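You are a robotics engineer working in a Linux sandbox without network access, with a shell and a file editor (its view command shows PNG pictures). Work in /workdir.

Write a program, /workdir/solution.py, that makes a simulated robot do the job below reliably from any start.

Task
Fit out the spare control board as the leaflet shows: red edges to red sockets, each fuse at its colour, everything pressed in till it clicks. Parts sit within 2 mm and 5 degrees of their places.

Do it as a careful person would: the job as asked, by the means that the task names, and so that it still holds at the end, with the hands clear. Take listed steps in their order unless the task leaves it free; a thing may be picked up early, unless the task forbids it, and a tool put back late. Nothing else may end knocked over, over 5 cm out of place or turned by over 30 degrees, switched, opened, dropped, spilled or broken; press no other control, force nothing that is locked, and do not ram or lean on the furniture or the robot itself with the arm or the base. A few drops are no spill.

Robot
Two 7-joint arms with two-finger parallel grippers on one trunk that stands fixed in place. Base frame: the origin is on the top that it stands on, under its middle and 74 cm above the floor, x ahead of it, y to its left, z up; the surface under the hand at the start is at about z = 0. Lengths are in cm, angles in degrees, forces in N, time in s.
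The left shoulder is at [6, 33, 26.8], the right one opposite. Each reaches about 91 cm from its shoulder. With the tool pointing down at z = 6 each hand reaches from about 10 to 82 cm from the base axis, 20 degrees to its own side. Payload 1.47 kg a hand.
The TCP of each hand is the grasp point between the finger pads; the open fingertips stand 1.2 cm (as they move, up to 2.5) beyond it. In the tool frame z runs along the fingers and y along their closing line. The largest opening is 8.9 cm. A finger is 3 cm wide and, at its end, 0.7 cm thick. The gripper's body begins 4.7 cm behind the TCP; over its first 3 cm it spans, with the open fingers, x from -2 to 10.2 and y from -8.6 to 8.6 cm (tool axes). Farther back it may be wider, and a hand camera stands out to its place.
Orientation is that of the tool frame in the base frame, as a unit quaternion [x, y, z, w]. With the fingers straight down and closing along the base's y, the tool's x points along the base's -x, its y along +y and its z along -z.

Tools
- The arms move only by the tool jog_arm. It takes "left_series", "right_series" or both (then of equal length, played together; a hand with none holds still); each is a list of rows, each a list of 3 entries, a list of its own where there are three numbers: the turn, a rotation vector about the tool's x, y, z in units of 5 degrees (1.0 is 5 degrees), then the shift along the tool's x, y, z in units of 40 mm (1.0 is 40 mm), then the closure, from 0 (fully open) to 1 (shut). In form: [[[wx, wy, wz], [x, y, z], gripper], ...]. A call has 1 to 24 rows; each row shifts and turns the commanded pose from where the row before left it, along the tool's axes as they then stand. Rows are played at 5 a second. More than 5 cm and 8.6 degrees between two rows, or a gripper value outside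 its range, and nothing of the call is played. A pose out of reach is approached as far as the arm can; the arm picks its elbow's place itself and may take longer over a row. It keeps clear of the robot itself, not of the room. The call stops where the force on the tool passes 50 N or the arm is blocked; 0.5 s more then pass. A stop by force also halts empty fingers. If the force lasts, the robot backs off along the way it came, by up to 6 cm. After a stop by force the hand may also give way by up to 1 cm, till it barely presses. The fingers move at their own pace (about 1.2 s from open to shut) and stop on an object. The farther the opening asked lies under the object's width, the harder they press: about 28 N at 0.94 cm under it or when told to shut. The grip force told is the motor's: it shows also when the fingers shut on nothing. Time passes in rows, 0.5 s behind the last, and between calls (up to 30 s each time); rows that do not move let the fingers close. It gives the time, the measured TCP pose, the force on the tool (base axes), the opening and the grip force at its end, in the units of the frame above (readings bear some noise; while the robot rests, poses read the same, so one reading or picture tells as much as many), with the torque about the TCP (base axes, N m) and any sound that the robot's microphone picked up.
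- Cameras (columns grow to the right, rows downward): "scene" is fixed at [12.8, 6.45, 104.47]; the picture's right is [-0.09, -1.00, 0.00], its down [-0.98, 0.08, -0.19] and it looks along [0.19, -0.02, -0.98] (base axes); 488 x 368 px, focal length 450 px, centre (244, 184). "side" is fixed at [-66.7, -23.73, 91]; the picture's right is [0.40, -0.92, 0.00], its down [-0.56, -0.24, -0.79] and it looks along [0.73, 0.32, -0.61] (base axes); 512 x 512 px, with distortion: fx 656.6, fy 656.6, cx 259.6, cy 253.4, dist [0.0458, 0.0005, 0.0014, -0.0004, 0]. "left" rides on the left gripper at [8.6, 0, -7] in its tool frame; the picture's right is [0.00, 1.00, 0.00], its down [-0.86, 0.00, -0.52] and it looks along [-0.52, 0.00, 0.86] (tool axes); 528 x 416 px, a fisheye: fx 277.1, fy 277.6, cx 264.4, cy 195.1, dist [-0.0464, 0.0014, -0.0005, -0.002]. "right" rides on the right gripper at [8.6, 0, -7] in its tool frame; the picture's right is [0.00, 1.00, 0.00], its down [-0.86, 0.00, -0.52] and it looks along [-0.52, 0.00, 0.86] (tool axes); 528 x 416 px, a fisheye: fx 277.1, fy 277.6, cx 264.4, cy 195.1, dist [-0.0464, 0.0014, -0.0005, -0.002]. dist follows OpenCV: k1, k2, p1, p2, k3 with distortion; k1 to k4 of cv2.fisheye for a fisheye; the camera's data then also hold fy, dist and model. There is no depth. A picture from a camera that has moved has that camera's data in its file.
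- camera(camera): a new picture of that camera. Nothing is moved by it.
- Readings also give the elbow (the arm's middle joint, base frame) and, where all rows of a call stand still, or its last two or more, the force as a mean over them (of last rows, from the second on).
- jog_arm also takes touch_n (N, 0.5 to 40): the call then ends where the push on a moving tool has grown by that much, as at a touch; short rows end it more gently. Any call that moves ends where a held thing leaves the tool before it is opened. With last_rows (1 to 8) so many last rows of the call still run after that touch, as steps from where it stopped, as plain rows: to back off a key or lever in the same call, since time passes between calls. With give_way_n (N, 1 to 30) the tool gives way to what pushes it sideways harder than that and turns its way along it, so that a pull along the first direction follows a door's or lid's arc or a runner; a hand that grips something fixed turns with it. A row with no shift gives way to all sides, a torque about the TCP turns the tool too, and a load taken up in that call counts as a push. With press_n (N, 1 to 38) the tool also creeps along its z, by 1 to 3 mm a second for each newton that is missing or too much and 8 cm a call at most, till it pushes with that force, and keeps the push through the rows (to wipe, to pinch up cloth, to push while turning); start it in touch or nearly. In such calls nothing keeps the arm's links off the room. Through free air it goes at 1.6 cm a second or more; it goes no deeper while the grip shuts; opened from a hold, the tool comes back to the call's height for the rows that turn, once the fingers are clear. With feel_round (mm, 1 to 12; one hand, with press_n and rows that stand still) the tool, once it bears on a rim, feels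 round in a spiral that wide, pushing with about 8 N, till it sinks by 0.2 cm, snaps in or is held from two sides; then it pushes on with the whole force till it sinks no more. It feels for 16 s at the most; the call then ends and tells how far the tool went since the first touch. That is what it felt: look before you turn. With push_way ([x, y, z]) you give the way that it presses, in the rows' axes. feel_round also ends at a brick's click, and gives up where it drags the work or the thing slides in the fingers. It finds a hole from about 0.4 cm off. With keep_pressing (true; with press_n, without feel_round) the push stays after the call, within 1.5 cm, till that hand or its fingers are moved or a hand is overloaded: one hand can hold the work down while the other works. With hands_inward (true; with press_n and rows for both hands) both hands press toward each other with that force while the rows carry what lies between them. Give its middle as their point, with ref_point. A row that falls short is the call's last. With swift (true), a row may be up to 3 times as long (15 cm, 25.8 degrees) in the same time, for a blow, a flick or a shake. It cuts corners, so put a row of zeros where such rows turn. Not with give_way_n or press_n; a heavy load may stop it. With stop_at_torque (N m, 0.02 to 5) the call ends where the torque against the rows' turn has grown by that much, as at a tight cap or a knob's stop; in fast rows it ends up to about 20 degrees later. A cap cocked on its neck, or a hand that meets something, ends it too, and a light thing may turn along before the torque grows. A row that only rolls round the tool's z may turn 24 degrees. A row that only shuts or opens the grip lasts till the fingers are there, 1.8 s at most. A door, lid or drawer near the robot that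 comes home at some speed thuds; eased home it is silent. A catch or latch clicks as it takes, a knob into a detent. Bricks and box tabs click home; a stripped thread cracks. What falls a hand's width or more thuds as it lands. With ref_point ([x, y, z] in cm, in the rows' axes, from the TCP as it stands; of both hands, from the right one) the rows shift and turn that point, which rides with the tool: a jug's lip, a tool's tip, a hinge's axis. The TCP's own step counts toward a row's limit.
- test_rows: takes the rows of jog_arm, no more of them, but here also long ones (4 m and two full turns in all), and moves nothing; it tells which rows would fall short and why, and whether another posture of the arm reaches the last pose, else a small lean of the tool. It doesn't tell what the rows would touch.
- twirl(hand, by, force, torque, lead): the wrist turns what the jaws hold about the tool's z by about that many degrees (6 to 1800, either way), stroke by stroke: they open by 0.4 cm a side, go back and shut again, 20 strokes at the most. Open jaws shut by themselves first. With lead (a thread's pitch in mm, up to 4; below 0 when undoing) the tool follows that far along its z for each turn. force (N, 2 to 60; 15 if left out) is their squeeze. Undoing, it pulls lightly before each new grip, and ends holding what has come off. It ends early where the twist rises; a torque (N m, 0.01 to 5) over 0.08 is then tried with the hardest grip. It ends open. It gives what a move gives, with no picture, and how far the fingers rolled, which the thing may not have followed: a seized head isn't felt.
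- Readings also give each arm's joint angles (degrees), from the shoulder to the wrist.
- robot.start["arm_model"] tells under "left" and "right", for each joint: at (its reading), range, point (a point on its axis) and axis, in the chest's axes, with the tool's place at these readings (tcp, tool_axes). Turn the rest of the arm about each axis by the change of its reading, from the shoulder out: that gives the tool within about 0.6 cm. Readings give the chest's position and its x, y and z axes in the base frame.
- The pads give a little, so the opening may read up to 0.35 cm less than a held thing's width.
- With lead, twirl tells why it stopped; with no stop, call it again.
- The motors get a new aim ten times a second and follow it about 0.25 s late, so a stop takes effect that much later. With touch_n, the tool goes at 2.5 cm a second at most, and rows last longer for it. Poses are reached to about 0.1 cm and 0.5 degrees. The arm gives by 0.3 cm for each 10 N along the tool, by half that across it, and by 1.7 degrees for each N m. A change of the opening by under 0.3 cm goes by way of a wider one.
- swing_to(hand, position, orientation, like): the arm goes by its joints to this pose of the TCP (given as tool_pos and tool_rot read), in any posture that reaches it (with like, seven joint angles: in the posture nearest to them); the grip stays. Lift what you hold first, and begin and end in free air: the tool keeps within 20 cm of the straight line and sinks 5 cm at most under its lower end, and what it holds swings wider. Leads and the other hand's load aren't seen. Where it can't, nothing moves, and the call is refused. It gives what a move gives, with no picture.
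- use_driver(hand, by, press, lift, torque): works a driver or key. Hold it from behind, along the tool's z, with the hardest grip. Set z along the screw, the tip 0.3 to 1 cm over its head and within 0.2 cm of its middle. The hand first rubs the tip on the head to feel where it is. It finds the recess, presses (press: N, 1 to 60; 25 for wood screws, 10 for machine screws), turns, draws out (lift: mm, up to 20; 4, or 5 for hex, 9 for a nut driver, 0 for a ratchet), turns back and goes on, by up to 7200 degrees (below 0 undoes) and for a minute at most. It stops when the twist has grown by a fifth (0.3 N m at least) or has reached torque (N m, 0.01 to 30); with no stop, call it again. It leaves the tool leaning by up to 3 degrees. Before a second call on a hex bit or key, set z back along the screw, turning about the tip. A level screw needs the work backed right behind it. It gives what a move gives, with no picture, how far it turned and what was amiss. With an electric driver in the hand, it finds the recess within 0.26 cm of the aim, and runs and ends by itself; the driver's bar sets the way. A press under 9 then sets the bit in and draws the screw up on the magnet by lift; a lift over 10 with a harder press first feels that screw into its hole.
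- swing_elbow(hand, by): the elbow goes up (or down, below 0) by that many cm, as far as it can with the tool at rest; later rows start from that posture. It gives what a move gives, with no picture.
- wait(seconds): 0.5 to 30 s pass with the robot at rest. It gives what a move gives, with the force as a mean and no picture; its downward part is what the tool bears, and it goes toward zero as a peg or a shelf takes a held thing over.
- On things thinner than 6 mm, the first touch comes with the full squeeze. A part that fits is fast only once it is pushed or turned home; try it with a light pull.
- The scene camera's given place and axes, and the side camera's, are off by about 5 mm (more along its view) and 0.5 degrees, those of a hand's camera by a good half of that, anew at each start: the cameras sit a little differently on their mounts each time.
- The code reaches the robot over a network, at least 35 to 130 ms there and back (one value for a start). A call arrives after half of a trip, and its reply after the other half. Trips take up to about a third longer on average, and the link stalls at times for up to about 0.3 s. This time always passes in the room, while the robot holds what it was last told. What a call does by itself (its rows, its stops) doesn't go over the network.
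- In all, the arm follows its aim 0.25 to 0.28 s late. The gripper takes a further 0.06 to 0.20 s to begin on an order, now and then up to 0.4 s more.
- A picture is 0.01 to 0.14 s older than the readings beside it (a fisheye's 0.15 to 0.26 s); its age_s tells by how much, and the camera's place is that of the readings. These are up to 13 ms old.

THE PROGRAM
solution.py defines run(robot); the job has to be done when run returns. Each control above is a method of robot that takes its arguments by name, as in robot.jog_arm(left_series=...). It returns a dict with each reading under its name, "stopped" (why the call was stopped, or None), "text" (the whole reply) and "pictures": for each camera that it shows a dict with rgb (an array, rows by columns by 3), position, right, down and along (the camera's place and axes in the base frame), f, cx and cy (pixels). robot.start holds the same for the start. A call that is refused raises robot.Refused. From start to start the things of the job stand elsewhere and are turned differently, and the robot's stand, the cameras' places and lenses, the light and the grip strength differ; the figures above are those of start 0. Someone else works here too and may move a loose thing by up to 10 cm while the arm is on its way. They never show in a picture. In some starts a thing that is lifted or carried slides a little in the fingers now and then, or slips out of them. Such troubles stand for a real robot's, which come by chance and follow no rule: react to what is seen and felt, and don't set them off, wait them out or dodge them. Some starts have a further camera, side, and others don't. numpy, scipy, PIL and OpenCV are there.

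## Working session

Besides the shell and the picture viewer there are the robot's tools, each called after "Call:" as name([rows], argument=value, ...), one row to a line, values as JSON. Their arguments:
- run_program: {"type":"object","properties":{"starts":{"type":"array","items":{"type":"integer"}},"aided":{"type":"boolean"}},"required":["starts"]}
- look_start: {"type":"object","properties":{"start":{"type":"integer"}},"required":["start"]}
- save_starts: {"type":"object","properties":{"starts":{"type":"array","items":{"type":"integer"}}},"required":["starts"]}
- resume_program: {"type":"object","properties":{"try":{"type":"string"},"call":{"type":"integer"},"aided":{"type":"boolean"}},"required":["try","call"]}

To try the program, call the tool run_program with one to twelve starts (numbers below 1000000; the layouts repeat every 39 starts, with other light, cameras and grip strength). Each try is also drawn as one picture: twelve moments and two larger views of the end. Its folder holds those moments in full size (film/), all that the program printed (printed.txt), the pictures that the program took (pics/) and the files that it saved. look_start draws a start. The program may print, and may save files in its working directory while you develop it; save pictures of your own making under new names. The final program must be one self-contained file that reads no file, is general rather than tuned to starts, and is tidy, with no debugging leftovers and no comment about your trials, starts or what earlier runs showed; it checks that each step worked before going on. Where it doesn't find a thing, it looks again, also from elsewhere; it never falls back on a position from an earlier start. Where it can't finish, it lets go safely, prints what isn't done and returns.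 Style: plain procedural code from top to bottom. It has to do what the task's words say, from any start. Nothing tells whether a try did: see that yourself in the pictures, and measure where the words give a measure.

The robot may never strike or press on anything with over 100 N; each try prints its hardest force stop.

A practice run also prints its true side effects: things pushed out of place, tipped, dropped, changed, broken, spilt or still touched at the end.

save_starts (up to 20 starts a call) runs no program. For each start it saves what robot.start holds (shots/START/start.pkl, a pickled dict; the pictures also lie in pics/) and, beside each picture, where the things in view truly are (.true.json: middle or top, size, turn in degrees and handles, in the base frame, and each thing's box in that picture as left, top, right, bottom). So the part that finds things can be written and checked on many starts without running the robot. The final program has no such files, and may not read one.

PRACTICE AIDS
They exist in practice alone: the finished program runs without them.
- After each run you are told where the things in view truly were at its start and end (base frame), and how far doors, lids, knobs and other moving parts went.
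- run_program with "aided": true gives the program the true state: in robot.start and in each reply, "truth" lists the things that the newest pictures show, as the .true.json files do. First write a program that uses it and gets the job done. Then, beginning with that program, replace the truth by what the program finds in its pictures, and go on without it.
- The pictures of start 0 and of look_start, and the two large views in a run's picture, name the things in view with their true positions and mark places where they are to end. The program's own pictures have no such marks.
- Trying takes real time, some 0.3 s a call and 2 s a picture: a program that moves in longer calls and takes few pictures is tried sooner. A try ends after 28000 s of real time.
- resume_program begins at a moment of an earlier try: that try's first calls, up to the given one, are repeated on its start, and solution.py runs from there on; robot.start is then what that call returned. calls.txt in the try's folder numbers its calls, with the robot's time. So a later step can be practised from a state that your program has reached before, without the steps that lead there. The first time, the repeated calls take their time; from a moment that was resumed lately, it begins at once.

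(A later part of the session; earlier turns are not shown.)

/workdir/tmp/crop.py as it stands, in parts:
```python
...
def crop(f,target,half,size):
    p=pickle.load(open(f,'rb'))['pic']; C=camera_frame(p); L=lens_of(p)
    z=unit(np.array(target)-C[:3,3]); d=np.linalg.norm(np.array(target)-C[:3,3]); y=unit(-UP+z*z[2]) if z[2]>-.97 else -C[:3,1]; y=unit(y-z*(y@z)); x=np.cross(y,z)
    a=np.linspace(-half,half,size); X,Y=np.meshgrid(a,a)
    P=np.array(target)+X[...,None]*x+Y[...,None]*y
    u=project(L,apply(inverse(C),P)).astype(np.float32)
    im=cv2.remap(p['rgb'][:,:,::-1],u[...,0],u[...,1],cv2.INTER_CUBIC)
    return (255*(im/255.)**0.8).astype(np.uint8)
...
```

```bash
cd /workdir && awk '$2>1120' runs/034_start1001/calls.txt | awk '{printf "%s:%d:%s ", $1,$2,substr($4,1,1)} NF>4{printf "[%s] ", $0}' | head -c 6000; echo; ls runs/034_start1001/pics | tail -5; cat src/dev.py | head -90
```

```text
599:1131:s 600:1132:s 601:1133:c 602:1135:s 603:1136:c 604:1138:s 605:1139:s 606:1140:c 607:1156:s 608:1157:c 609:1160:s 610:1161:c 611:1162:s 612:1164:s 613:1165:c 614:1180:s 615:1182:s 616:1183:c 617:1185:s 618:1185:c 619:1188:s 620:1190:s 621:1191:c 622:1209:s 623:1209:c 624:1211:s 625:1212:c 626:1214:s 627:1215:c 628:1217:s 629:1218:c 630:1221:s 631:1221:c 632:1224:s 633:1224:c 634:1227:s 635:1227:c 636:1230:s 637:1231:c 638:1233:s 639:1235:s 640:1236:c 641:1251:s 642:1252:c 643:1253:s 644:1255:s 645:1256:c 646:1274:s 647:1276:s 648:1277:c 649:1280:s 650:1281:c 651:1282:s 652:1284:s 653:1285:c 654:1293:s 655:1295:s 656:1298:j 657:1299:j 658:1300:c 659:1302:j 660:1303:c 661:1305:j 662:1306:j 663:1309:j 664:1311:s 665:1313:s 666:1314:s 667:1316:s 668:1317:s 669:1318:j 670:1319:c 671:1320:j 672:1321:j 673:1322:j 674:1323:j 675:1326:j 676:1328:s 677:1330:s 678:1331:s 679:1332:j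 680:1333:j 681:1334:c 682:1335:j 683:1337:j 684:1339:s 685:1339:c 686:1341:s 687:1342:c 688:1344:s 689:1346:s 690:1346:c 691:1363:s 692:1364:c 693:1366:s 694:1367:s 695:1368:c 696:1376:s 697:1378:s 698:1380:s 699:1381:s 700:1383:j 701:1384:j 702:1385:c 703:1386:j 704:1388:j 705:1389:s 706:1390:c 707:1392:s 708:1393:c 709:1395:s 710:1396:c 711:1402:s 712:1404:j 713:1405:j 714:1406:c 715:1408:j 716:1409:c 717:1410:j 718:1412:j 719:1415:j 720:1416:s 721:1418:s 722:1419:s 723:1422:j 724:1423:c 725:1424:j 726:1426:j 727:1427:j 728:1429:j 729:1432:s 730:1433:s 731:1435:s 732:1435:j 733:1437:j 734:1438:c 735:1439:j 736:1441:j 737:1443:s 738:1444:s 739:1445:c 740:1447:s 741:1449:s 742:1450:c 743:1452:s 744:1452:c 745:1460:s 746:1462:s 747:1463:s 748:1464:j 749:1466:j 750:1467:c 751:1468:j 752:1470:j 753:1471:s 754:1472:c 755:1474:s 756:1475:s 757:1476:c 758:1478:s 759:1479:c 760:1488:s 761:1490:s 762:1492:j 763:1493:j 764:1494:c 765:1495:j 766:1497:j 767:1498:s 768:1499:c 769:1501:s 770:1502:c 771:1504:s 772:1505:c 773:1513:s 774:1514:j 775:1516:j 776:1517:c 777:1519:j 778:1519:c 779:1521:j 780:1523:j 781:1526:j 782:1528:s 783:1529:s 784:1531:s 785:1533:s 786:1535:j 787:1536:c 788:1538:j 789:1539:j 790:1541:j 791:1543:j 792:1545:s 793:1547:s 794:1549:s 795:1550:s 796:1550:j 797:1552:j 798:1552:c 799:1554:j 800:1556:j 801:1558:s 802:1559:s 803:1560:c 804:1562:s 805:1564:s 806:1565:c 807:1567:s 808:1568:c 809:1587:s 810:1588:c 811:1590:s 812:1591:c 813:1606:s 814:1608:s 815:1609:c 816:1611:s 817:1612:c 818:1614:s 819:1615:s 820:1616:c 821:1618:s 822:1621:s 823:1621:c 824:1623:s 825:1625:s 826:1626:c 827:1628:s 828:1628:c 829:1638:s 830:1639:s 831:1641:j 832:1642:j 833:1643:c 834:1645:j 835:1646:c 836:1648:j 837:1649:j 838:1652:j 839:1654:s 840:1656:s 841:1657:s 842:1659:s 843:1661:j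 844:1662:c 845:1663:j 846:1665:j 847:1667:j 848:1669:j 849:1672:s 850:1674:s 851:1675:s 852:1677:j 853:1678:j 854:1679:c 855:1680:j 856:1682:j 857:1684:s 858:1685:s 859:1686:c 860:1688:s 861:1690:s 862:1691:s 863:1693:s 864:1694:c 865:1696:s 866:1696:c 867:1704:s 868:1706:s 869:1707:j 870:1709:j 871:1709:c 872:1711:j 873:1713:j 874:1714:s 875:1715:c 876:1717:s 877:1719:s 878:1720:s 879:1722:s 880:1722:c 881:1725:s 882:1725:c 883:1734:s 884:1736:s 885:1738:s 886:1739:s 887:1742:s 888:1744:s 889:1745:j 890:1746:j 891:1747:c 892:1749:j 893:1750:j 894:1753:s 895:1755:s 896:1755:c 897:1758:s 898:1760:s 899:1761:c 900:1763:s 901:1763:c 902:1772:s 903:1773:s 904:1775:s 905:1777:s 906:1778:j 907:1780:j 908:1780:c 909:1782:j 910:1783:j 911:1785:s 912:1786:c 913:1788:s 914:1790:s 915:1790:c 916:1792:s 917:1794:s 918:1794:c 919:1812:s 920:1813:c 921:1815:s 922:1816:c 923:1825:s 924:1826:j 925:1828:j 926:1828:c 927:1831:j 928:1831:c 929:1833:j 930:1835:j 931:1838:j 932:1840:s 933:1841:s 934:1842:s 935:1845:j 936:1845:c 937:1847:j 938:1849:j 939:1850:j 940:1853:j 941:1854:s 942:1856:s 943:1858:s 944:1859:s 945:1860:j 946:1861:j 947:1862:c 948:1863:j 949:1865:j 950:1867:s 951:1869:s 952:1870:c 953:1872:s 954:1874:s 955:1875:c 956:1877:s 957:1877:c 958:1885:s 959:1888:s 960:1889:s 961:1890:j 962:1891:j 963:1892:c 964:1894:j 965:1895:j 966:1896:s 967:1898:s 968:1900:s 969:1901:c 970:1903:s 971:1905:s 972:1906:c 973:1908:s 974:1908:c 975:1916:s 976:1918:s 977:1919:s 978:1921:s 979:1922:j 980:1924:j 981:1924:c 982:1926:j 983:1928:j 984:1929:s 985:1930:c 986:1931:s 987:1933:s 988:1935:s 989:1936:c 990:1937:s 991:1938:c 992:1946:s 993:1947:j 994:1949:j 995:1949:c 996:1951:j 997:1952:c 998:1954:j 999:1956:j 1000:1958:j 1001:1960:s 1002:1962:s 1003:1963:s 1004:1965:s 1005:1967:j 1006:1968:c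 1007:1969:j 1008:1971:j 1009:1973:j 1010:1975:j 1011:1977:s 1012:1979:s 1013:1981:s 1014:1983:s 
987_left.png
991_left.json
991_left.png
993_left.json
993_left.png
import pickle, copy
np.set_printoptions(precision=2, suppress=True, linewidth=250)
DEV={'n':0,'t0':time.time(),'truth':[],'cpu':0,'where':{}}
def log(*a):
    with open('log.txt','a') as f: print(*a,file=f)
def deg(d): return np.r_[d[:3],np.degrees(d[3:])]
def onb(p): return apply(inverse(state['board']),p) if state.get('board') is not None else np.array(p)
def vs(j): return 'sh %.2f fi %.2f hue %.2f lead %.2f g %d %s'%(j['share'],j['fine'],j['hue'],j['lead'],j['gain'],'GOOD' if j['good'] else 'bad')
def er(kind,T):
    c=apply(T,middle_of(MODELS[kind])); th=[t for t in DEV['truth'] if t['name'].split()[-1]==kind.split()[-1]]
    if th:
        t=min(th,key=lambda t:np.linalg.norm(c-t['centre']))
        if np.linalg.norm(c-t['centre'])<3: return "[err %d,%d,%d tilt %d/%d]"%(*np.round(100*(c-t['centre'])@state['board'][:3,:3]),np.degrees(np.arccos(min(1,T[2,2]))).round(),t['tilt'])
    return ''
def ps(kind,T): return f"{kind} {onb(apply(T,middle_of(MODELS[kind])))} up {T[2,:3]} {er(kind,T)}"
def trace(name,a,r):
    if name in('ranked',): return
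    if name=='picture' and state['readings']['clock']>1700: raise RuntimeError('dev time cap')
    if name in('swing_to','jog_arm'): DEV['cpu']=time.process_time()
    if name=='refused': log('REFUSED',a,r)
    elif name=='picture':
        DEV['n']+=1
        keep={k:copy.deepcopy(state.get(k)) for k in('board','mount','leaflet','holders','parts','held','camera_in_tool','parking','walls')}
        pickle.dump(dict(pic={k:v for k,v in a.items() if k!='rgb'},cam=r['name'],state=keep,readings={k:v for k,v in state['readings'].items() if k not in('pictures','text','arm_model','truth')}),open(f"v{DEV['n']:03d}.pkl",'wb'))
        log(f"  pic {DEV['n']} {r['name']}")
    elif name in('swing_to','jog_arm'):
        h=a.get('hand') or ('left' if 'left_series' in a else 'right')
        log('    ',name[:3],h[0],'t',r['clock'],onb(r[h+'_tool_pos']),'lean %.0f'%np.degrees(np.arccos(min(1,-tool_pose(h)[2,2]))),'gap',r[h+'_finger_gap'],'F',r[h+'_wrist_force'],('dq %.0f'%np.abs(np.array(r[h+'_joint angles'])-a['like']).max()) if 'like' in a else '',
            ('STOP '+r['stopped'].replace('the force on the tool changed by as much as was asked','touch').split(';')[0][:120]) if r['stopped'] else '',('HEARD '+str(r['heard'])) if r.get('heard') else '','real %.0f'%(time.time()-DEV['t0']))
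    elif name=='board': log('board score %.2f'%a,[(round(f[0],2),round(f[1],2)) for f in r])
    elif name=='holder': log('holder score %.2f'%a,[round(f[2],2) for f in r],onb(r[0][1][:3,3]),{h:deg(difference(state['mount'][h],np.eye(4))) for h in HANDS})
    elif name=='calibrated': log('calibrated tips',list(a),{h:deg(difference(r[h],np.eye(4))) for h in HANDS},state['board'][:3,3])
    elif name=='identify': log('  identify at',onb(a[1]),a[2].round(1),ps(a[0],r[0]),vs(r[1]))
    elif name=='refit': log('  refit',ps(a['kind'],r[0]),'moved',deg(difference(r[0],a['pose'])),vs(r[1]))
    elif name=='plan':
        ln=lambda T:round(np.degrees(np.arccos(-T[2,2])))*(1 if T[2,0]>0 else -1); m=r
        ds=lambda m:f"{m['hand']} cost {m['cost']:.2f} grip {int(m['centre'][2]>.95)},{m['axis']} bite {m['bite']:.2f} tip {apply(m['tool'],[0,0,finger_tip(m['width'])])}"
        if m is None: t='None'
        elif 'taker' in m: t=f"HAND {ds(m)} lean {ln(a['pose']@m['tool'])} | {ds(m['taker'])} lean {ln(m['taker']['goal']@m['taker']['tool'])} meet {onb(m['meeting'][:3,3]).round()} {ln(m['meeting']@m['tool'])} {ln(m['meeting']@m['taker']['tool'])}"
        else: t=f"{'FIT' if m['fitting'] else 'down'} {ds(m)} lean {ln(a['pose']@m['tool'])} -> {ln(m['goal']@m['tool'])} to {onb(m['goal'][:3,3])}"
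        log('PLAN',ps(a['kind'],a['pose']),t)
    elif name=='meeting': log('  meeting',ps(a['kind'],a['pose']),'moved',deg(r[0]),vs(r[1]))
    elif name in('at grasp','pushed'): log('  '+name,'tool off',np.kron(np.eye(2),state['board'][:3,:3].T)@deg(difference(state['tool'][a],r)))
    elif name=='over seat': log('  over seat: tool off',np.kron(np.eye(2),state['board'][:3,:3].T)@deg(difference(state['tool'][a],r[0])),'board seen',deg(difference(r[1],state['board'])))
    elif name=='held':
        h=next(h for h in HANDS if state['held'][h] is a); T=state['tool'][h]@r[0]
        log('  held change',deg(difference(r[0],a['in_hand'])),'slid %.2f'%r[1],vs(r[2]),'was',er(a['kind'],state['tool'][h]@a['in_hand']),'now',er(a['kind'],T))
    elif name=='seated': log('SEATED?',ps(a['kind'],a['pose']),vs(r))
    elif name=='off seat':
        if r[0]<1 and r[2]<90: log('  off seat %.2f %.2f %.1f'%r)
    elif name=='sits': log('  sits',a,'%.1f'%r)
    elif name=='travel':
        if r!='there': log('  TRAVEL',a[0],r,'zone' if a[2] else '',joints_of(a[0]).round(),travel_gaps(a[0],joints_of(a[0]),a[2])[0],a[1].round(),travel_gaps(a[0],a[1],a[2])[0])
    elif name=='shove': log('SHOVE',ps(a['kind'],a['pose']),r and (r['hand'],round(r['cost'],1),onb(apply(r['start'],[0,0,finger_tip(0)])),(r['end']-r['start'])[:3,3]@state['board'][:3,:3],lean_of(r['start'][None])))
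    elif name=='mishap':
        import traceback; log('MISHAP',traceback.format_exc())
    else: log(name,a,r)
_run=run
def run(robot):
    pickle.dump({k:v for k,v in robot.start.items() if k!='pictures'},open('start.pkl','wb'))
    def note(r):
        th=r.get('truth'); th=th['things'] if isinstance(th,dict) else th
        if th is not None:
            DEV['truth']=th
            for t in th:
                if t['name'][-4:] in('flet','lder') and state.get('board') is not None and abs(onb(t['centre'])[0])<55:
                    w=(t['centre'],t['yaw']); o=DEV['where'].setdefault(t['name'],w)
                    if o!=w: log('MOVED',t['name'],o,w); DEV['where'][t['name']]=w
        return r
    class Wrapped:
        start=robot.start; Refused=robot.Refused
        def camera(self,**k): return note(robot.camera(**k))
        def __getattr__(self,n): return getattr(robot,n)
        def swing_to(self,**k):
            h=k['hand']; rec=dict(hand=h,q0=joints_of(h),like=np.array(k['like']),other=joints_of(other_hand(h)),t0=state['readings']['clock'],gap=state['readings'][h+'_finger_gap'],held=state['held'][h] is not None,cpu=time.process_time()-DEV['cpu'])
            try:
                r=robot.swing_to(**k); rec.update(q1=np.array(r[h+'_joint angles']),t1=r['clock'],stopped=r['stopped'],text=r['text'][:200]); return r
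            finally:
                with open('swings.pkl','ab') as f: pickle.dump(rec,f)
    try: _run(Wrapped())
    except Exception:
        import traceback; log(traceback.format_exc()); raise
```

```bash
cd /workdir && ls runs/034_start1001/pics | grep png | awk -F_ '$1>=655' | tr '\n' ' ' | head -c 1500; python - <<'E'
from PIL import Image, ImageDraw
import glob
ids=[658,681,702,714,734,750,764,776,798,833,854,871]
W=Image.new('RGB',(528*3,416*4))
for i,n in enumerate(ids):
    f=glob.glob(f'/workdir/runs/034_start1001/pics/{n:03d}_*.png')
    if not f: print('none',n); continue
    im=Image.open(f[0]).convert('RGB'); ImageDraw.Draw(im).text((5,5),f[0].split('/')[-1],fill='yellow')
    W.paste(im,(528*(i%3),416*(i//3)))
W.save('/workdir/tmp/m.png')
E
```

```text
1001_left.png 1013_left.png 1018_left.png 1021_left.png 1023_left.png 1029_left.png 1035_left.png 1038_left.png 1040_left.png 1047_left.png 1051_left.png 1055_left.png 1057_left.png 1061_left.png 1063_left.png 1073_left.png 658_left.png 660_left.png 663_left.png 665_left.png 667_left.png 670_left.png 673_left.png 675_left.png 678_left.png 681_left.png 683_left.png 685_left.png 687_left.png 689_left.png 691_left.png 693_left.png 695_left.png 698_left.png 700_left.png 703_left.png 707_left.png 709_left.png 712_left.png 717_left.png 719_left.png 729_left.png 740_left.png 744_left.png 746_left.png 750_left.png 752_left.png 755_left.png 762_left.png 766_left.png 768_left.png 770_left.png 774_left.png 776_left.png 785_left.png 795_left.png 800_left.png 803_left.png 805_left.png 811_left.png 815_left.png 818_left.png 820_left.png 826_left.png 830_left.png 832_left.png 834_left.png 838_left.png 840_left.png 849_left.png 860_left.png 865_left.png 868_left.png 870_left.png 873_left.png 875_left.png 878_left.png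 880_left.png 883_left.png 886_left.png 889_left.png 891_left.png 896_left.png 898_left.png 907_left.png 918_right.png 923_right.png 928_right.png 930_right.png 935_right.png 939_right.png 944_right.png 946_right.png 955_left.png 960_left.png 964_left.png 966_left.png 973_left.png 977_left.png 980_left.png 983_left.png 985_left.png 987_left.png 991_left.png 993_left.png none 702
none 714
none 734
none 764
none 798
none 833
none 854
none 871
```

View /workdir/tmp/m.png

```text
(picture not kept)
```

```bash
cd /workdir && cat src/parts.py
```

```text
# ---------------------------------------------------------------- finding and recognising the parts

KEY_COLOURS = {"axis driver": "blue", "extruder driver": "gold", "red fuse": "red", "blue fuse": "sky",
               "yellow fuse": "yellow", "terminal block": "green", "radio module": "red", "host module": "purple",
               "fan bridge": "orange"}
HUES = sorted(set(KEY_COLOURS.values()))
CELL = 0.4
LEAFLET_PANEL = make_model([("paper", -21.3, 21.3, -0.3, 33, -0.6, 0.1)])


def radius_of(kind):
    return np.linalg.norm(np.subtract(*MODELS[kind]["bounds"])) / 2


def centre_of(part):
    return apply(part["pose"], middle_of(MODELS[part["kind"]]))


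def scenery(without=()):
    """(model, pose) of the board, the holders and the parts that are known and not in a hand."""
    things = [thing for thing in state["holders"] + state["parts"] if not any(thing is other for other in without)]
    return [(MODELS["board"], state["board"])] + [(MODELS[thing["kind"]], thing["pose"]) for thing in things]


def study(view):
    """Marks in the view what neither the bench nor a known thing explains: in all, then by hue.

    Also notes which pixels can be judged, and how the view would look without the strange things.
    """
    height, width = view["usable"].shape
    albedo, depth = np.tile(np.float32(TABLE_COLOUR), (height, width, 1)), np.full((height, width), FAR)
    large = np.zeros((height, width), np.uint8)
    for model, T in scenery():
        window = window_round(view, apply(T, bounding_corners(model)), 12)
        if window is not None:
            area = np.s_[window[1]:window[3], window[0]:window[2]]
            reach, number = cast(model, T, view, window, 1)[:2]
            nearer = reach < depth[area]
            large[area] |= nearer & (model is MODELS["fan bridge"] or model is MODELS["host module"])
            depth[area][nearer] = reach[nearer]
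            albedo[area][nearer] = model["colours"][model["material"][number[nearer]]]
    on_thing = (depth < FAR)[..., None]
    vivid = 1.22 * tint_of(albedo) + on_thing * GREY_TINT
    dull = np.where(on_thing, GREY_TINT, 0.95 * BENCH_TINT)
    kernel = cv2.getStructuringElement(cv2.MORPH_ELLIPSE, (2 * int(2.5 + 25 / view["camera"][2, 3]) + 1,) * 2)
    excess = np.zeros((height, width), np.float32)
    for angle in np.arange(12) * np.pi / 6:
        way = np.float32([np.cos(angle), np.sin(angle)])
        excess = np.maximum(excess, view["tint"] @ way - cv2.dilate(np.maximum(vivid @ way, dull @ way), kernel))
    allowed = 0.12 + 0.15 * (np.linalg.norm(vivid - dull, axis=-1) > 0.3)
    strange = np.clip((excess - allowed) / 0.15, 0, 1).astype(np.float32)
    strange *= 1 - cv2.dilate(large, np.ones((3, 3), np.uint8))
    colour = view["tint"] - GREY_TINT
    strength = np.linalg.norm(colour, axis=-1) + 1e-6
    layers = [strange]
    for hue in HUES:
        match = colour @ np.float32(unit(tint_of(np.array(COLOURS[hue])))) / strength
        layers.append(strange * np.clip((match - 0.88) / 0.07, 0, 1) * np.clip((strength - 0.3) / 0.3, 0, 1))
    panel = cast(LEAFLET_PANEL, state["leaflet"] @ PANEL, view, (0, 0, width, height), 0.5)[1] >= 0
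    panel = cv2.resize(cv2.dilate(panel.astype(np.uint8), np.ones((3, 3), np.uint8)), (width, height))
    view["strange"], view["judged"] = np.dstack(layers), open_view(view) * (1 - panel)
    plain = (1 - strange) * view["judged"] + 1e-4
    light, dark = (cv2.blur(image.sum(2) * plain, (81, 81)) for image in (view["rgb"], albedo))
    shade = np.clip(view["rgb"].sum(2) / albedo.sum(2) * dark / light, 0.6, 1.15)
    view["ground"] = albedo * (light / dark * (shade + strange * (1 - shade)))[..., None]


def support_height(points):
    """Height of the bench, a holder's plate or the board under these points."""
    height = np.zeros(points.shape[:-1])
    plates = [(holder["pose"], (8.5, 5.5), PLATE_TOP) for holder in state["holders"]]
    for T, half, top in plates + [(state["board"], (10, 6.6), PLATE_TOP), (state["board"], (8.2, 5.2), PCB_TOP)]:
        height[(np.abs(apply(inverse(T), points)[..., :2]) < half).all(-1)] = top
    return height


def clear_map():
    """Starts a new map of the bench, in the board's axes, of the things that are not yet recognised."""
    points = apply(state["board"], grid(np.arange(-56, 54, CELL), np.arange(-35, 39, CELL), [0.0])[:, :, 0])
    local = apply(inverse(state["leaflet"]), points)
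    inside = ((np.abs(local[..., 0]) > 24) | (local[..., 1] < -10)) & (points[..., 0] > -6)
    for centre in [np.zeros(3)] + [state["arms"][hand]["points"][0] for hand in HANDS]:
        inside &= np.linalg.norm((points - centre)[..., :2], axis=-1) > 6.6
    points[..., 2] = support_height(points) + 0.7
    state["map"] = {"points": points, "inside": inside, "weight": np.zeros(inside.shape),
                    "layers": np.zeros(inside.shape + (1 + len(HUES),), np.float32)}


def update_map(views):
    chart = state["map"]
    total, weights = 0, 0
    for view in views:
        study(view)
        toward = view["camera"][:3, 3] - chart["points"]
        distance = np.linalg.norm(toward, axis=-1)
        steepness = toward[..., 2] / distance
        weight = sampled(view, view["judged"], chart["points"]) * steepness ** 3 * (30 / distance) ** 2
        weight *= chart["inside"] * (steepness > 0.42)
        seen = np.dstack([sampled(view, layer, chart["points"]) for layer in cv2.split(view["strange"])])
        total, weights = total + seen * weight[..., None], weights + weight
    kept = np.where(weights > 0, 0.4 * np.minimum(chart["weight"], 1.0), chart["weight"])
    chart["layers"] = np.float32((total + chart["layers"] * kept[..., None]) / (weights + kept + 1e-9)[..., None])
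    chart["weight"] = weights + kept


def map_peaks(layer, sigma, least):
    """Points (n, 3) and heights of the layer's peaks, after smoothing by sigma (cm); highest first."""
    smooth = blur(np.ascontiguousarray(layer), sigma / CELL)
    size = 2 * int(1 + 1.5 * sigma / CELL) + 1
    peaks = (smooth >= cv2.dilate(smooth, np.ones((size, size), np.uint8))) & (smooth > least)
    order = np.argsort(-smooth[peaks])
    return state["map"]["points"][peaks][order], smooth[peaks][order]


def hue_layer(layers, kind):
    return layers[..., 1 + HUES.index(KEY_COLOURS[kind])]


def strange_middle(views, kind, near):
    """The point near this one round which all the views show most of something of this kind."""
    size = radius_of(kind)
    step = size / 6
    steps = np.arange(-12, 13) * step
    points = grid(near[0] + steps, near[1] + steps, np.arange(0, 5.5, step))
    flat, filled = points.reshape(len(steps), -1, 3), 1.0
    for view in views:
        unlike = np.clip(np.abs(view["rgb"] - view["ground"]).sum(2) / view["ground"].sum(2) * 4 - 0.5, 0, 1)
        image = 0.7 * np.maximum(view["strange"][..., 0], unlike) + 0.3 * hue_layer(view["strange"], kind)
        image = np.where(view["judged"] > 0, image, 0.3)
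        filled = np.minimum(filled, sampled(view, image, flat))
    filled = gaussian_filter(filled.reshape(points.shape[:3]), 2.8, mode="constant")
    filled *= np.exp(-((points - near)[..., :2] ** 2).sum(-1) / (2 * (1.3 * size) ** 2))
    return points.reshape(-1, 3)[filled.argmax()]


def tilting(way, onto):
    """The shortest turn that takes one direction onto another."""
    axis = np.cross(way, onto)
    angle = np.degrees(np.arctan2(np.linalg.norm(axis), np.dot(way, onto)))
    return turn(axis if np.linalg.norm(axis) > 1e-6 else "y", angle)


def trial_turns():
    """Orientations that cover all the ways a part may lie, up to a half turn about its own upright."""
    ups = [(0, 0, 1), (0, 0, -1), (1, 0, 0), (0, 1, 0), (1, 0, 1),
           (0, 1, 1), (1, 0, -1), (0, 1, -1), (1, 1, 0), (1, -1, 0)]
    return [turn("z", yaw) @ tilting(unit(up), UP) for up in ups for yaw in range(0, 360 if any(up[:2]) else 180, 36)]


def share_of(results):
    """How much of the contrast, where the model lies, the model explains."""
    return sum(r["gain"] for r in results) / (sum(r["contrast"] for r in results) + 1e-9)


def seen_tint(model, results, material):
    """Mean tint of the pixels where the model has this material, and how many they are."""
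    if material not in model["names"] or not results:
        return np.zeros(2), 0
    *total, area = sum(r["tints"][model["names"].index(material)] for r in results)
    return np.array(total) / (area + 1e-9) - GREY_TINT, area


def hue_agreement(kind, results):
    """From 0 to 1, how well the part shows its key colour; near 0.5 where little of that is in view."""
    seen, area = seen_tint(MODELS[kind], results, KEY_COLOURS[kind])
    expected = tint_of(np.array(COLOURS[KEY_COLOURS[kind]]))
    along = seen @ unit(expected)
    agreement = (along - np.linalg.norm(seen - along * unit(expected))) / (0.25 * np.linalg.norm(expected))
    doubt = 0.1 * sum(r["tints"][:, 2].sum() for r in results) + 1
    return (np.clip(agreement, 0, 1) * area + doubt / 2) / (area + doubt)


def redness(kind, results):
    """From 0 to 1, how red the part is where its red edge should be."""
    seen, area = seen_tint(MODELS[kind], results, "red")
    return (np.clip(seen @ RED_TINT, 0, 1) * area + 4) / (area + 10)


def total_cost(kind, T, patches, level):
    model = MODELS[kind]
    results = [compare(model, T, patch, level, False) for patch in patches]
    if not all(results):
        return np.inf
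    corners = apply(T, model["centres"][:, None] + (2 * SIGNS - 1) * model["halves"][:, None])
    sunk = 2 * max(0, (support_height(corners) - corners[..., 2]).max() - 0.3)
    odd = 0.3 * (1 - hue_agreement(kind, results)) + 0.6 * (level in (MEDIUM, FINE)) * (1 - redness(kind, results))
    return sum(r["cost"] for r in results) * (1 + sunk + odd)


HALF_TURN = frame(turn("z", 180))


def lookalikes(kind, T):
    """The poses in which the part has much the same outline as in this one; the terminal block is as high as wide."""
    middle = frame(None, middle_of(MODELS[kind]))
    return [T @ middle @ frame(turn("y", tilt) @ turn("z", yaw)) @ inverse(middle)
            for tilt in range(0, 360 if kind == "terminal block" else 1, 90) for yaw in (0, 180)]


def recognise(views, near, kind):
    """The pose in which a part of this kind best fits the strange thing near this point."""
    model, middle, reach = MODELS[kind], strange_middle(views, kind, near), 0.9 * radius_of(kind)
    room = make_model([("black", *[-reach, reach] * 3)])
    patches = make_patches(views, room, frame(None, middle), 4, scenery())
    for patch in patches:
        left, top, right, bottom = patch["window"]
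        patch["ground"] = patch["view"]["ground"][top:bottom, left:right]
    first = COARSE if reach > 2.5 else ROUGH
    trials = [frame(rot, middle - rot @ middle_of(model)) for rot in trial_turns()]
    stages = (first, 0, 45), (first, 2, 16), (first, 5, 6), (ROUGH, 3, 3), (MEDIUM, 4, 4), (FINE, 4, 1)
    for level, rounds, keep in stages:
        if level == MEDIUM:
            trials = [other for T in trials for other in lookalikes(kind, T)]
        trials = [refine(model, T, patches, [(level, rounds)])[0] for T in trials]
        costs = [total_cost(kind, T, patches, level) for T in trials]
        ranked, trials = [trials[i] for i in np.argsort(costs)], []
        trace("ranked", level, (ranked, np.sort(costs)))
        for T in ranked:
            if len(trials) < keep and all(apart(T, other)[1] > 10 for other in trials):
                trials.append(T)
    return trials[0]


def judge(kind, T, views, screens):
    """How well a part in this pose explains the views; lead tells how much redder its red edge is than the other."""
    model = MODELS[kind]
    patches = make_patches(views, model, T, 8, screens)
    medium, own, turned = ([r for r in (compare(model, pose, patch, level, False) for patch in patches) if r]
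                           for pose, level in ((T, MEDIUM), (T, FINE), (T @ HALF_TURN, FINE)))
    verdict = {"share": share_of(medium), "fine": share_of(own), "hue": hue_agreement(kind, own),
               "gain": sum(r["gain"] for r in medium), "lead": redness(kind, own) - redness(kind, turned)}
    alike = (verdict["share"] > 0.5 and verdict["fine"] > 0.2) or (verdict["fine"] > 0.45 and verdict["hue"] > 0.7)
    verdict["good"] = alike and verdict["lead"] > -0.1 and verdict["hue"] > 0.25
    return verdict
```

```bash
cd /workdir && python - <<'E'
from PIL import Image, ImageDraw
import glob,re
fs=sorted(glob.glob('/workdir/runs/034_start1001/pics/*.png'),key=lambda f:int(f.split('/')[-1].split('_')[0]))
fs=[f for f in fs if 707<=int(f.split('/')[-1].split('_')[0])<=850]
print(len(fs))
w,h=264,208
W=Image.new('RGB',(w*6,h*((len(fs)+5)//6)))
for i,f in enumerate(fs):
    im=Image.open(f).convert('RGB').resize((w,h)); ImageDraw.Draw(im).text((5,5),f.split('/')[-1],fill='yellow')
    W.paste(im,(w*(i%6),h*(i//6)))
W.save('/workdir/tmp/m.png')
E
```

```text
34
```

View /workdir/tmp/m.png

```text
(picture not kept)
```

```bash
cd /workdir && cat src/grasp.py; grep -n -A14 "def fan" src/models.py; grep -n "fan" src/models.py
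```

```text
# ---------------------------------------------------------------- choosing grasps


def opening_for(width, tight=False):
    """How wide the fingers stand to pass something this wide; tight is for a part in its seat."""
    return width + min(0.45 if tight else 0.8, width)


def solids_near(things, point, reach, grow=0.0):
    """Axes, centres and half sizes of those solids of (model, pose) pairs that come this near the point."""
    axes = np.concatenate([np.broadcast_to(T[:3, :3], (len(model["halves"]), 3, 3)) for model, T in things])
    centres = np.concatenate([apply(T, model["centres"]) for model, T in things])
    halves = np.concatenate([model["halves"] for model, _ in things]) + [grow, grow, 0]
    outside = np.abs(((point - centres)[:, None] @ axes)[:, 0]) - halves
    near = np.linalg.norm(np.maximum(outside, 0), axis=1) < reach
    return axes[near], centres[near], halves[near]


def separation(poses, model, solids):
    """Gaps (poses, solids) between a model in these poses and each solid; below 0 where they overlap."""
    axes, centres, halves = (np.float32(array) for array in solids)
    poses = np.float32(poses)
    own = axes.transpose(0, 2, 1) @ poses[:, None, :3, :3]
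    offsets = (centres - poses[:, None, :3, 3]) @ poses[:, :3, :3]
    straight = np.broadcast_to(np.eye(3, dtype=np.float32), own.shape)
    crossed = np.cross(straight[:, :, :, None], own[:, :, None]).reshape(*own.shape[:2], 9, 3)
    lengths = np.linalg.norm(crossed, axis=-1, keepdims=True)
    ways = np.concatenate([straight, own, np.where(lengths > 0.01, crossed / (lengths + 1e-9), straight[:, :, :1])], 2)
    reach = (np.abs(ways @ own.swapaxes(2, 3)) * halves[:, None]).sum(-1, keepdims=True)
    between = (ways * offsets[:, :, None]).sum(-1, keepdims=True)
    between = between - np.tensordot(ways, np.float32(model["centres"]), (3, 1))
    return (np.abs(between) - np.tensordot(np.abs(ways), np.float32(model["halves"]), (3, 1)) - reach).max(2).min(-1)


def risk_of(gaps):
    return (2 * np.exp(-np.maximum(gaps, 0) / 0.07) + 30 * np.maximum(-gaps, 0)).sum(-1)


def finger_sweep(width, at_seat=False):
    """The room that the fingers take as they shut on something this wide, or open from it.

    At the seat they open less, and must not straddle a neighbour that is as wide as the part.
    """
    tip, inner, outer = finger_tip(width), max(0, width / 2 - 0.35 * at_seat), opening_for(width, at_seat) / 2
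    return make_model([("black", -half, half, side * inner, side * (outer + thick), tip - 4.5, tip - back)
                       for side in (-1, 1) for half, thick, back in ((1.5, 0.62, 0), (0.8, 1.3, 0.7))])


def grips_of(kind, pressing):
    for width, depth, bottom, top, firm_axes, other_axes in GRIPS[kind]:
        half = np.array([width, depth, top - bottom]) / 2
        for axis in map("xyz".index, firm_axes + ("" if pressing else other_axes)):
            yield {"centre": (bottom + top) / 2 * UP, "half": half, "axis": axis, "width": 2 * half[axis]}


def grip_frames(grip, samples):
    """Tool frames in the part's frame for rows of (angle about the closing line, sideways shift, depth)."""
    closing, first, second = np.roll(np.eye(3), -grip["axis"], 0)
    angle = np.radians(samples[:, :1])
    along = np.cos(angle) * first + np.sin(angle) * second
    across = np.cross(closing, along)
    tools = np.tile(np.eye(4), (len(samples), 1, 1))
    tools[:, :3, 0], tools[:, :3, 1], tools[:, :3, 2] = across, closing, along
    tools[:, :3, 3] = grip["centre"] + across * samples[:, 1:2] + along * (samples[:, 2:3] - finger_tip(grip["width"]))
    return tools


def lean_of(tools):
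    return np.degrees(np.arccos(np.clip(-tools[:, 2, 2], -1, 1)))


def hold_cost(grip, tools, pressing):
    """Low where the pads cover much of the grip's faces and, for pressing the part in, lie near its upright.

    A flat grip must not be pressed at a slant, or it pivots.
    Also gives the bite: how far the faces reach in between the pads.
    """
    half, axis = grip["half"], grip["axis"]
    steps = [np.linspace(-1, 1, int(np.clip(half[i] * 16, 3, 40))) if i != axis else [0] for i in range(3)]
    face = grip["centre"] + grid(*steps).reshape(-1, 3) * half
    local = (face - tools[:, None, :3, 3]) @ tools[:, :3, :3]
    behind = finger_tip(grip["width"]) - local[..., 2]
    inside = np.minimum(1.5 - np.abs(local[..., 0]), np.minimum(behind, 2.6 - behind))
    bite = inside.max(1)
    weights = np.clip(inside / 0.15, 0, 1) + 1e-9
    weights /= weights.sum(1, keepdims=True)
    middle = weights @ face
    spread = np.sqrt((weights * ((face - middle[:, None]) ** 2).sum(-1)).sum(1))
    lever = np.linalg.norm(middle[:, :2], axis=1)
    cost = 1.5 * np.exp(-np.maximum(bite - 0.15, 0) / 0.12) + 80 * np.maximum(0.15 - bite, 0)
    cost += 0.2 / (np.maximum(bite, 0) + 0.3) + 0.1 / (spread + 0.05)
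    if pressing:
        cost += np.minimum(0.6 * (lever / (spread + 0.3)) ** 2, 4) + 0.5 * max(0, half[axis] / half[1 - axis] - 1.5)
        cost += 1.5 * (half[2] < 0.25) * (bite < 0.6) * (lean_of(tools) / 28) ** 4
    return cost, bite


def lean_cost(tools):
    lean = lean_of(tools)
    return (lean / 60) ** 2 + (np.maximum(lean - 61, 0) / 3) ** 2 + 3 * tools[:, 2, 1] ** 2


def find_grasps(kind, places, zone=(-20, 20), pressing=False):
    """Grasps that fit the part in all these places, each a pose and the solids round it; best first.

    zone gives the heights, on the part, between which the fingers have to stay.
    With pressing, the last place is the seat.
    """
    model, grasps, random = MODELS[kind], [], state["random"]
    for grip in grips_of(kind, pressing):
        axis, fingers = grip["axis"], finger_sweep(grip["width"])
        sweeps = [fingers] * (len(places) - 1) + [finger_sweep(grip["width"], pressing)]
        wider = (np.abs(model["centres"] - grip["centre"]) + model["halves"] - grip["half"])[:, axis] > 0.03
        centres = np.vstack([model["centres"][wider], (zone[0] - 20) * UP, (zone[1] + 20) * UP])
        halves = np.vstack([model["halves"][wider], np.full((2, 3), 20)])
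        own = np.tile(np.eye(3), (len(centres), 1, 1)), centres, halves
        angles = np.arange(0, 360, 10.0)[:, None]
        tools = grip_frames(grip, angles * [1, 0, 0])
        angles = angles[np.max([lean_cost(pose @ tools) for pose, _ in places], 0) < 12]
        if not len(angles) or (axis == 2 and zone[1] < 20):
            continue
        best = angles * [1, 0, 0]
        for spread in (1, 0.5, 0.25, 0.12, 0.06, 0.03):
            samples = best[:, None] + random.normal(0, spread * np.array([12, 1.2, 0.8]), (len(best), 32, 3))
            samples[:, 0] = best
            samples[..., 0] = np.clip(samples[..., 0], angles - 5, angles + 5)
            samples = samples.reshape(-1, 3)
            tools = grip_frames(grip, samples)
            costs, bites = hold_cost(grip, tools, pressing)
            costs += risk_of(separation(tools, fingers, own))
            for (pose, solids), sweep in zip(places, sweeps):
                costs += lean_cost(pose @ tools) + risk_of(separation(pose @ tools, sweep, solids))
            rows = np.arange(len(best)) * 32 + costs.reshape(-1, 32).argmin(1)
            best = samples[rows]
        grasps += [dict(grip, cost=costs[row], bite=bites[row], tool=tools[row] @ flip)
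                   for row in rows for flip in (np.eye(4), HALF_TURN) if costs[row] < 12]
    return sorted(grasps, key=lambda grasp: grasp["cost"])[:72]


111:    fan = [block("orange", 0, 0, 11.88, 4.18, 2.73, 2.98), block("rust", 0, 0, 1.3, 4.16, 2.98, 2.985)]
113:        fan += [block("orange", side * 5.65, 0, 0.58, 4.18, 0.6, 2.73),
116:    models["fan bridge"] = make_model(fan)
144:         "fan bridge": [(11.88, 4.18, 2.73, 2.98, "y", "")]}
153:            ("host module", (-3.9, -2.6, 1.8), SOCKET_TOP), ("fan bridge", (-1.5, 2.5, 1.58), 2.18)])
156:EITHER_WAY_ROUND = (*FUSES.values(), "fan bridge")
```

```bash
cd /workdir && python - <<'E'
from PIL import Image, ImageDraw
import glob,re,numpy as np
fs=sorted(glob.glob('/workdir/runs/034_start1001/pics/*.png'),key=lambda f:int(f.split('/')[-1].split('_')[0]))
out=[]
for f in fs:
    n=int(f.split('/')[-1].split('_')[0])
    if n>712: break
    a=np.array(Image.open(f).convert('RGB')).astype(float)
    m=(a[...,0]>1.9*a[...,1])&(a[...,1]>1.8*a[...,2])&(a[...,0]>70)
    if m.sum()>500: out.append((n,f,m))
print([o[0] for o in out])
sel=[out[int(i)] for i in np.linspace(0,len(out)-1,24)]
W=Image.new('RGB',(200*8,200*3))
for i,(n,f,m) in enumerate(sel):
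    from scipy.ndimage import uniform_filter
    y,x=np.unravel_index(uniform_filter(m.astype(float),50).argmax(),m.shape)
    im=Image.open(f).convert('RGB').crop((x-100,y-100,x+100,y+100)); ImageDraw.Draw(im).text((5,5),f.split('/')[-1],fill='yellow')
    W.paste(im,(200*(i%8),200*(i//8)))
W.save('/workdir/tmp/m.png')
E
sed -n 105,158p src/models.py
```

```text
[0, 10, 14, 23, 25, 32, 39, 56, 59, 62, 64, 115, 147, 149, 156, 199, 202, 208, 214, 233, 237, 239, 253, 255, 262, 267, 287, 289, 295, 322, 327, 329, 340, 342, 350, 374, 376, 379, 384, 423, 426, 430, 459, 464, 466, 476, 478, 484, 503, 524, 526, 532, 536, 538, 544, 546, 552, 557, 559, 582, 584, 592, 595, 598, 603, 605, 620, 622, 629, 633, 635, 644, 646, 649, 651, 654, 660, 663, 665, 667, 670, 675, 678, 681, 683, 685, 687, 689, 695, 698, 700, 703, 709, 712]
    models["radio module"] = make_model(
        module_boxes("black", 2.09, 2.8, 0.24, 0.89, (7, 7)) + [block("steel", 0, -0.3, 1.42, 1.74, 1.0, 1.42)],
        [solid(0, 0, 2.1, 2.8, 0.85, 1.0), solid(0, -0.3, 1.44, 1.76, 1.0, 1.42), solid(0, 0, 2.03, 1.8, 0, 0.85)])
    models["host module"] = make_model(
        module_boxes("purple", 5.49, 3.97, 0.31, 2.3, (13, 10)) + heatsink_boxes("steel", "plate", 3.39, 2.99, 2.1, 11),
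        [solid(0, 0, 5.5, 4.0, 0.85, 1.0), solid(0, 0, 3.4, 3.0, 1.0, 2.1), solid(0, 0, 4.85, 3.3, 0, 0.85)])
    fan = [block("orange", 0, 0, 11.88, 4.18, 2.73, 2.98), block("rust", 0, 0, 1.3, 4.16, 2.98, 2.985)]
    for side in (-1, 1):
        fan += [block("orange", side * 5.65, 0, 0.58, 4.18, 0.6, 2.73),
                block("orange", side * 5.65, 0, 0.3, 2.4, 0, 0.6),
                block("black", side * 2.6, 0, 3.98, 3.98, 2.98, 3.98)]
    models["fan bridge"] = make_model(fan)
    plate = block("grey", 0, 0, 17, 11, 0, PLATE_TOP)
    models["driver holder"] = make_model(
        [plate] + [block("grey", 2.78 * k, 2.8 if k % 2 else -2.8, 1.02, 1.8, 0.5, 1.38) for k in range(-2, 3)])
    models["module holder"] = make_model(
        [plate, block("grey", -3.85, 2.45, 4.3, 3, 0.5, 1.4), block("grey", 4.78, 2.45, 1.55, 2.2, 0.5, 1.4)]
        + [block("grey", 2.22 + x, -3.1, 2.3, 0.8, 0.5, 1.46) for x in spaced(3, 4.03)])
    models["board"] = make_model(
        board_boxes(),
        [solid(0.11, 0, 19.95, 13.15, 0, 0.65), solid(0.11, 0, 16.45, 10.45, 0.6, PCB_TOP + 0.03),
         solid(6.3, 2.7, 2.5, 1.4, 1, 2.48)]
        + [solid(x, y, 0.42, pins * PITCH + 0.14, 1, SOCKET_TOP) for _, x, y, pins in SOCKETS]
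        + [solid(x, 2.5, 0.72, 2.8, 1, 2.2) for x in (-7.15, 4.15)]
        + [solid(6.2, y, 2.06, 0.66, 1, SOCKET_TOP) for y in FUSE_YS])
    return models


MODELS = make_models()
BENCH = (make_model([("grey", -300, 300, -300, 300, -20, 0)]), np.eye(4))

# The ways to grip each kind: a box round its upright (width, depth, bottom, top), the axes across which it can be held
# for pressing it in, and those that only serve to carry it.
GRIPS = {**{kind: [(1.1, 1.4, 1.0, 2.2, "x", "y"), (1.52, 2.03, 0.6, 1.0, "x", "y"), (0.2, 1.0, 0, 2.18, "", "z")]
            for kind in DRIVERS},
         **{kind: [(1.9, 0.5, 0.64, 1.82, "xy", ""), (0.5, 0.08, 0, 1.82, "", "z")] for kind in FUSES.values()},
         "terminal block": [(2.3, 1.3, 0.9, 2.25, "xy", ""), (1.2, 0.5, 0, 2.25, "", "z")],
         "radio module": [(1.44, 1.2, 1.0, 1.42, "x", ""), (2.1, 2.8, 0.85, 1.0, "", "xy")],
         "host module": [(3.4, 3.0, 1.0, 2.1, "x", "y"), (5.5, 4.0, 0.85, 1.0, "", "xy")],
         "fan bridge": [(11.88, 4.18, 2.73, 2.98, "y", "")]}
# For passing a part from hand to hand: the first hand grips it below this height, the second above.
WAISTS = {**{kind: 1.42 for kind in DRIVERS}, **{kind: 1.2 for kind in FUSES.values()},
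          "terminal block": 1.55, "host module": 1.42}
# The leaflet's steps: kind, seated place on the board, and height of the rim that the pins meet first.
STEPS = ([("axis driver", (x, 2.5, 1.8), SOCKET_TOP) for x in DRIVER_XS[:4]]
         + [("extruder driver", (DRIVER_XS[4], 2.5, 1.8), SOCKET_TOP)]
         + [(kind, (6.2, y, 1.75), SOCKET_TOP) for kind, y in zip(FUSES.values(), FUSE_YS)]
         + [("terminal block", (6.3, 2.7, 1.57), 2.48), ("radio module", (1.7, -2.6, 1.8), SOCKET_TOP),
            ("host module", (-3.9, -2.6, 1.8), SOCKET_TOP), ("fan bridge", (-1.5, 2.5, 1.58), 2.18)])
PLACES = {kind: place for kind, place, _ in STEPS}
COUNTS = {kind: sum(step[0] == kind for step in STEPS) for kind, _, _ in STEPS}
EITHER_WAY_ROUND = (*FUSES.values(), "fan bridge")
# Pins in rows can slip down beside their sockets, so these parts are fitted with the fingers closing across the rows.
ON_PIN_ROWS = (*DRIVERS, "radio module", "host module")
```

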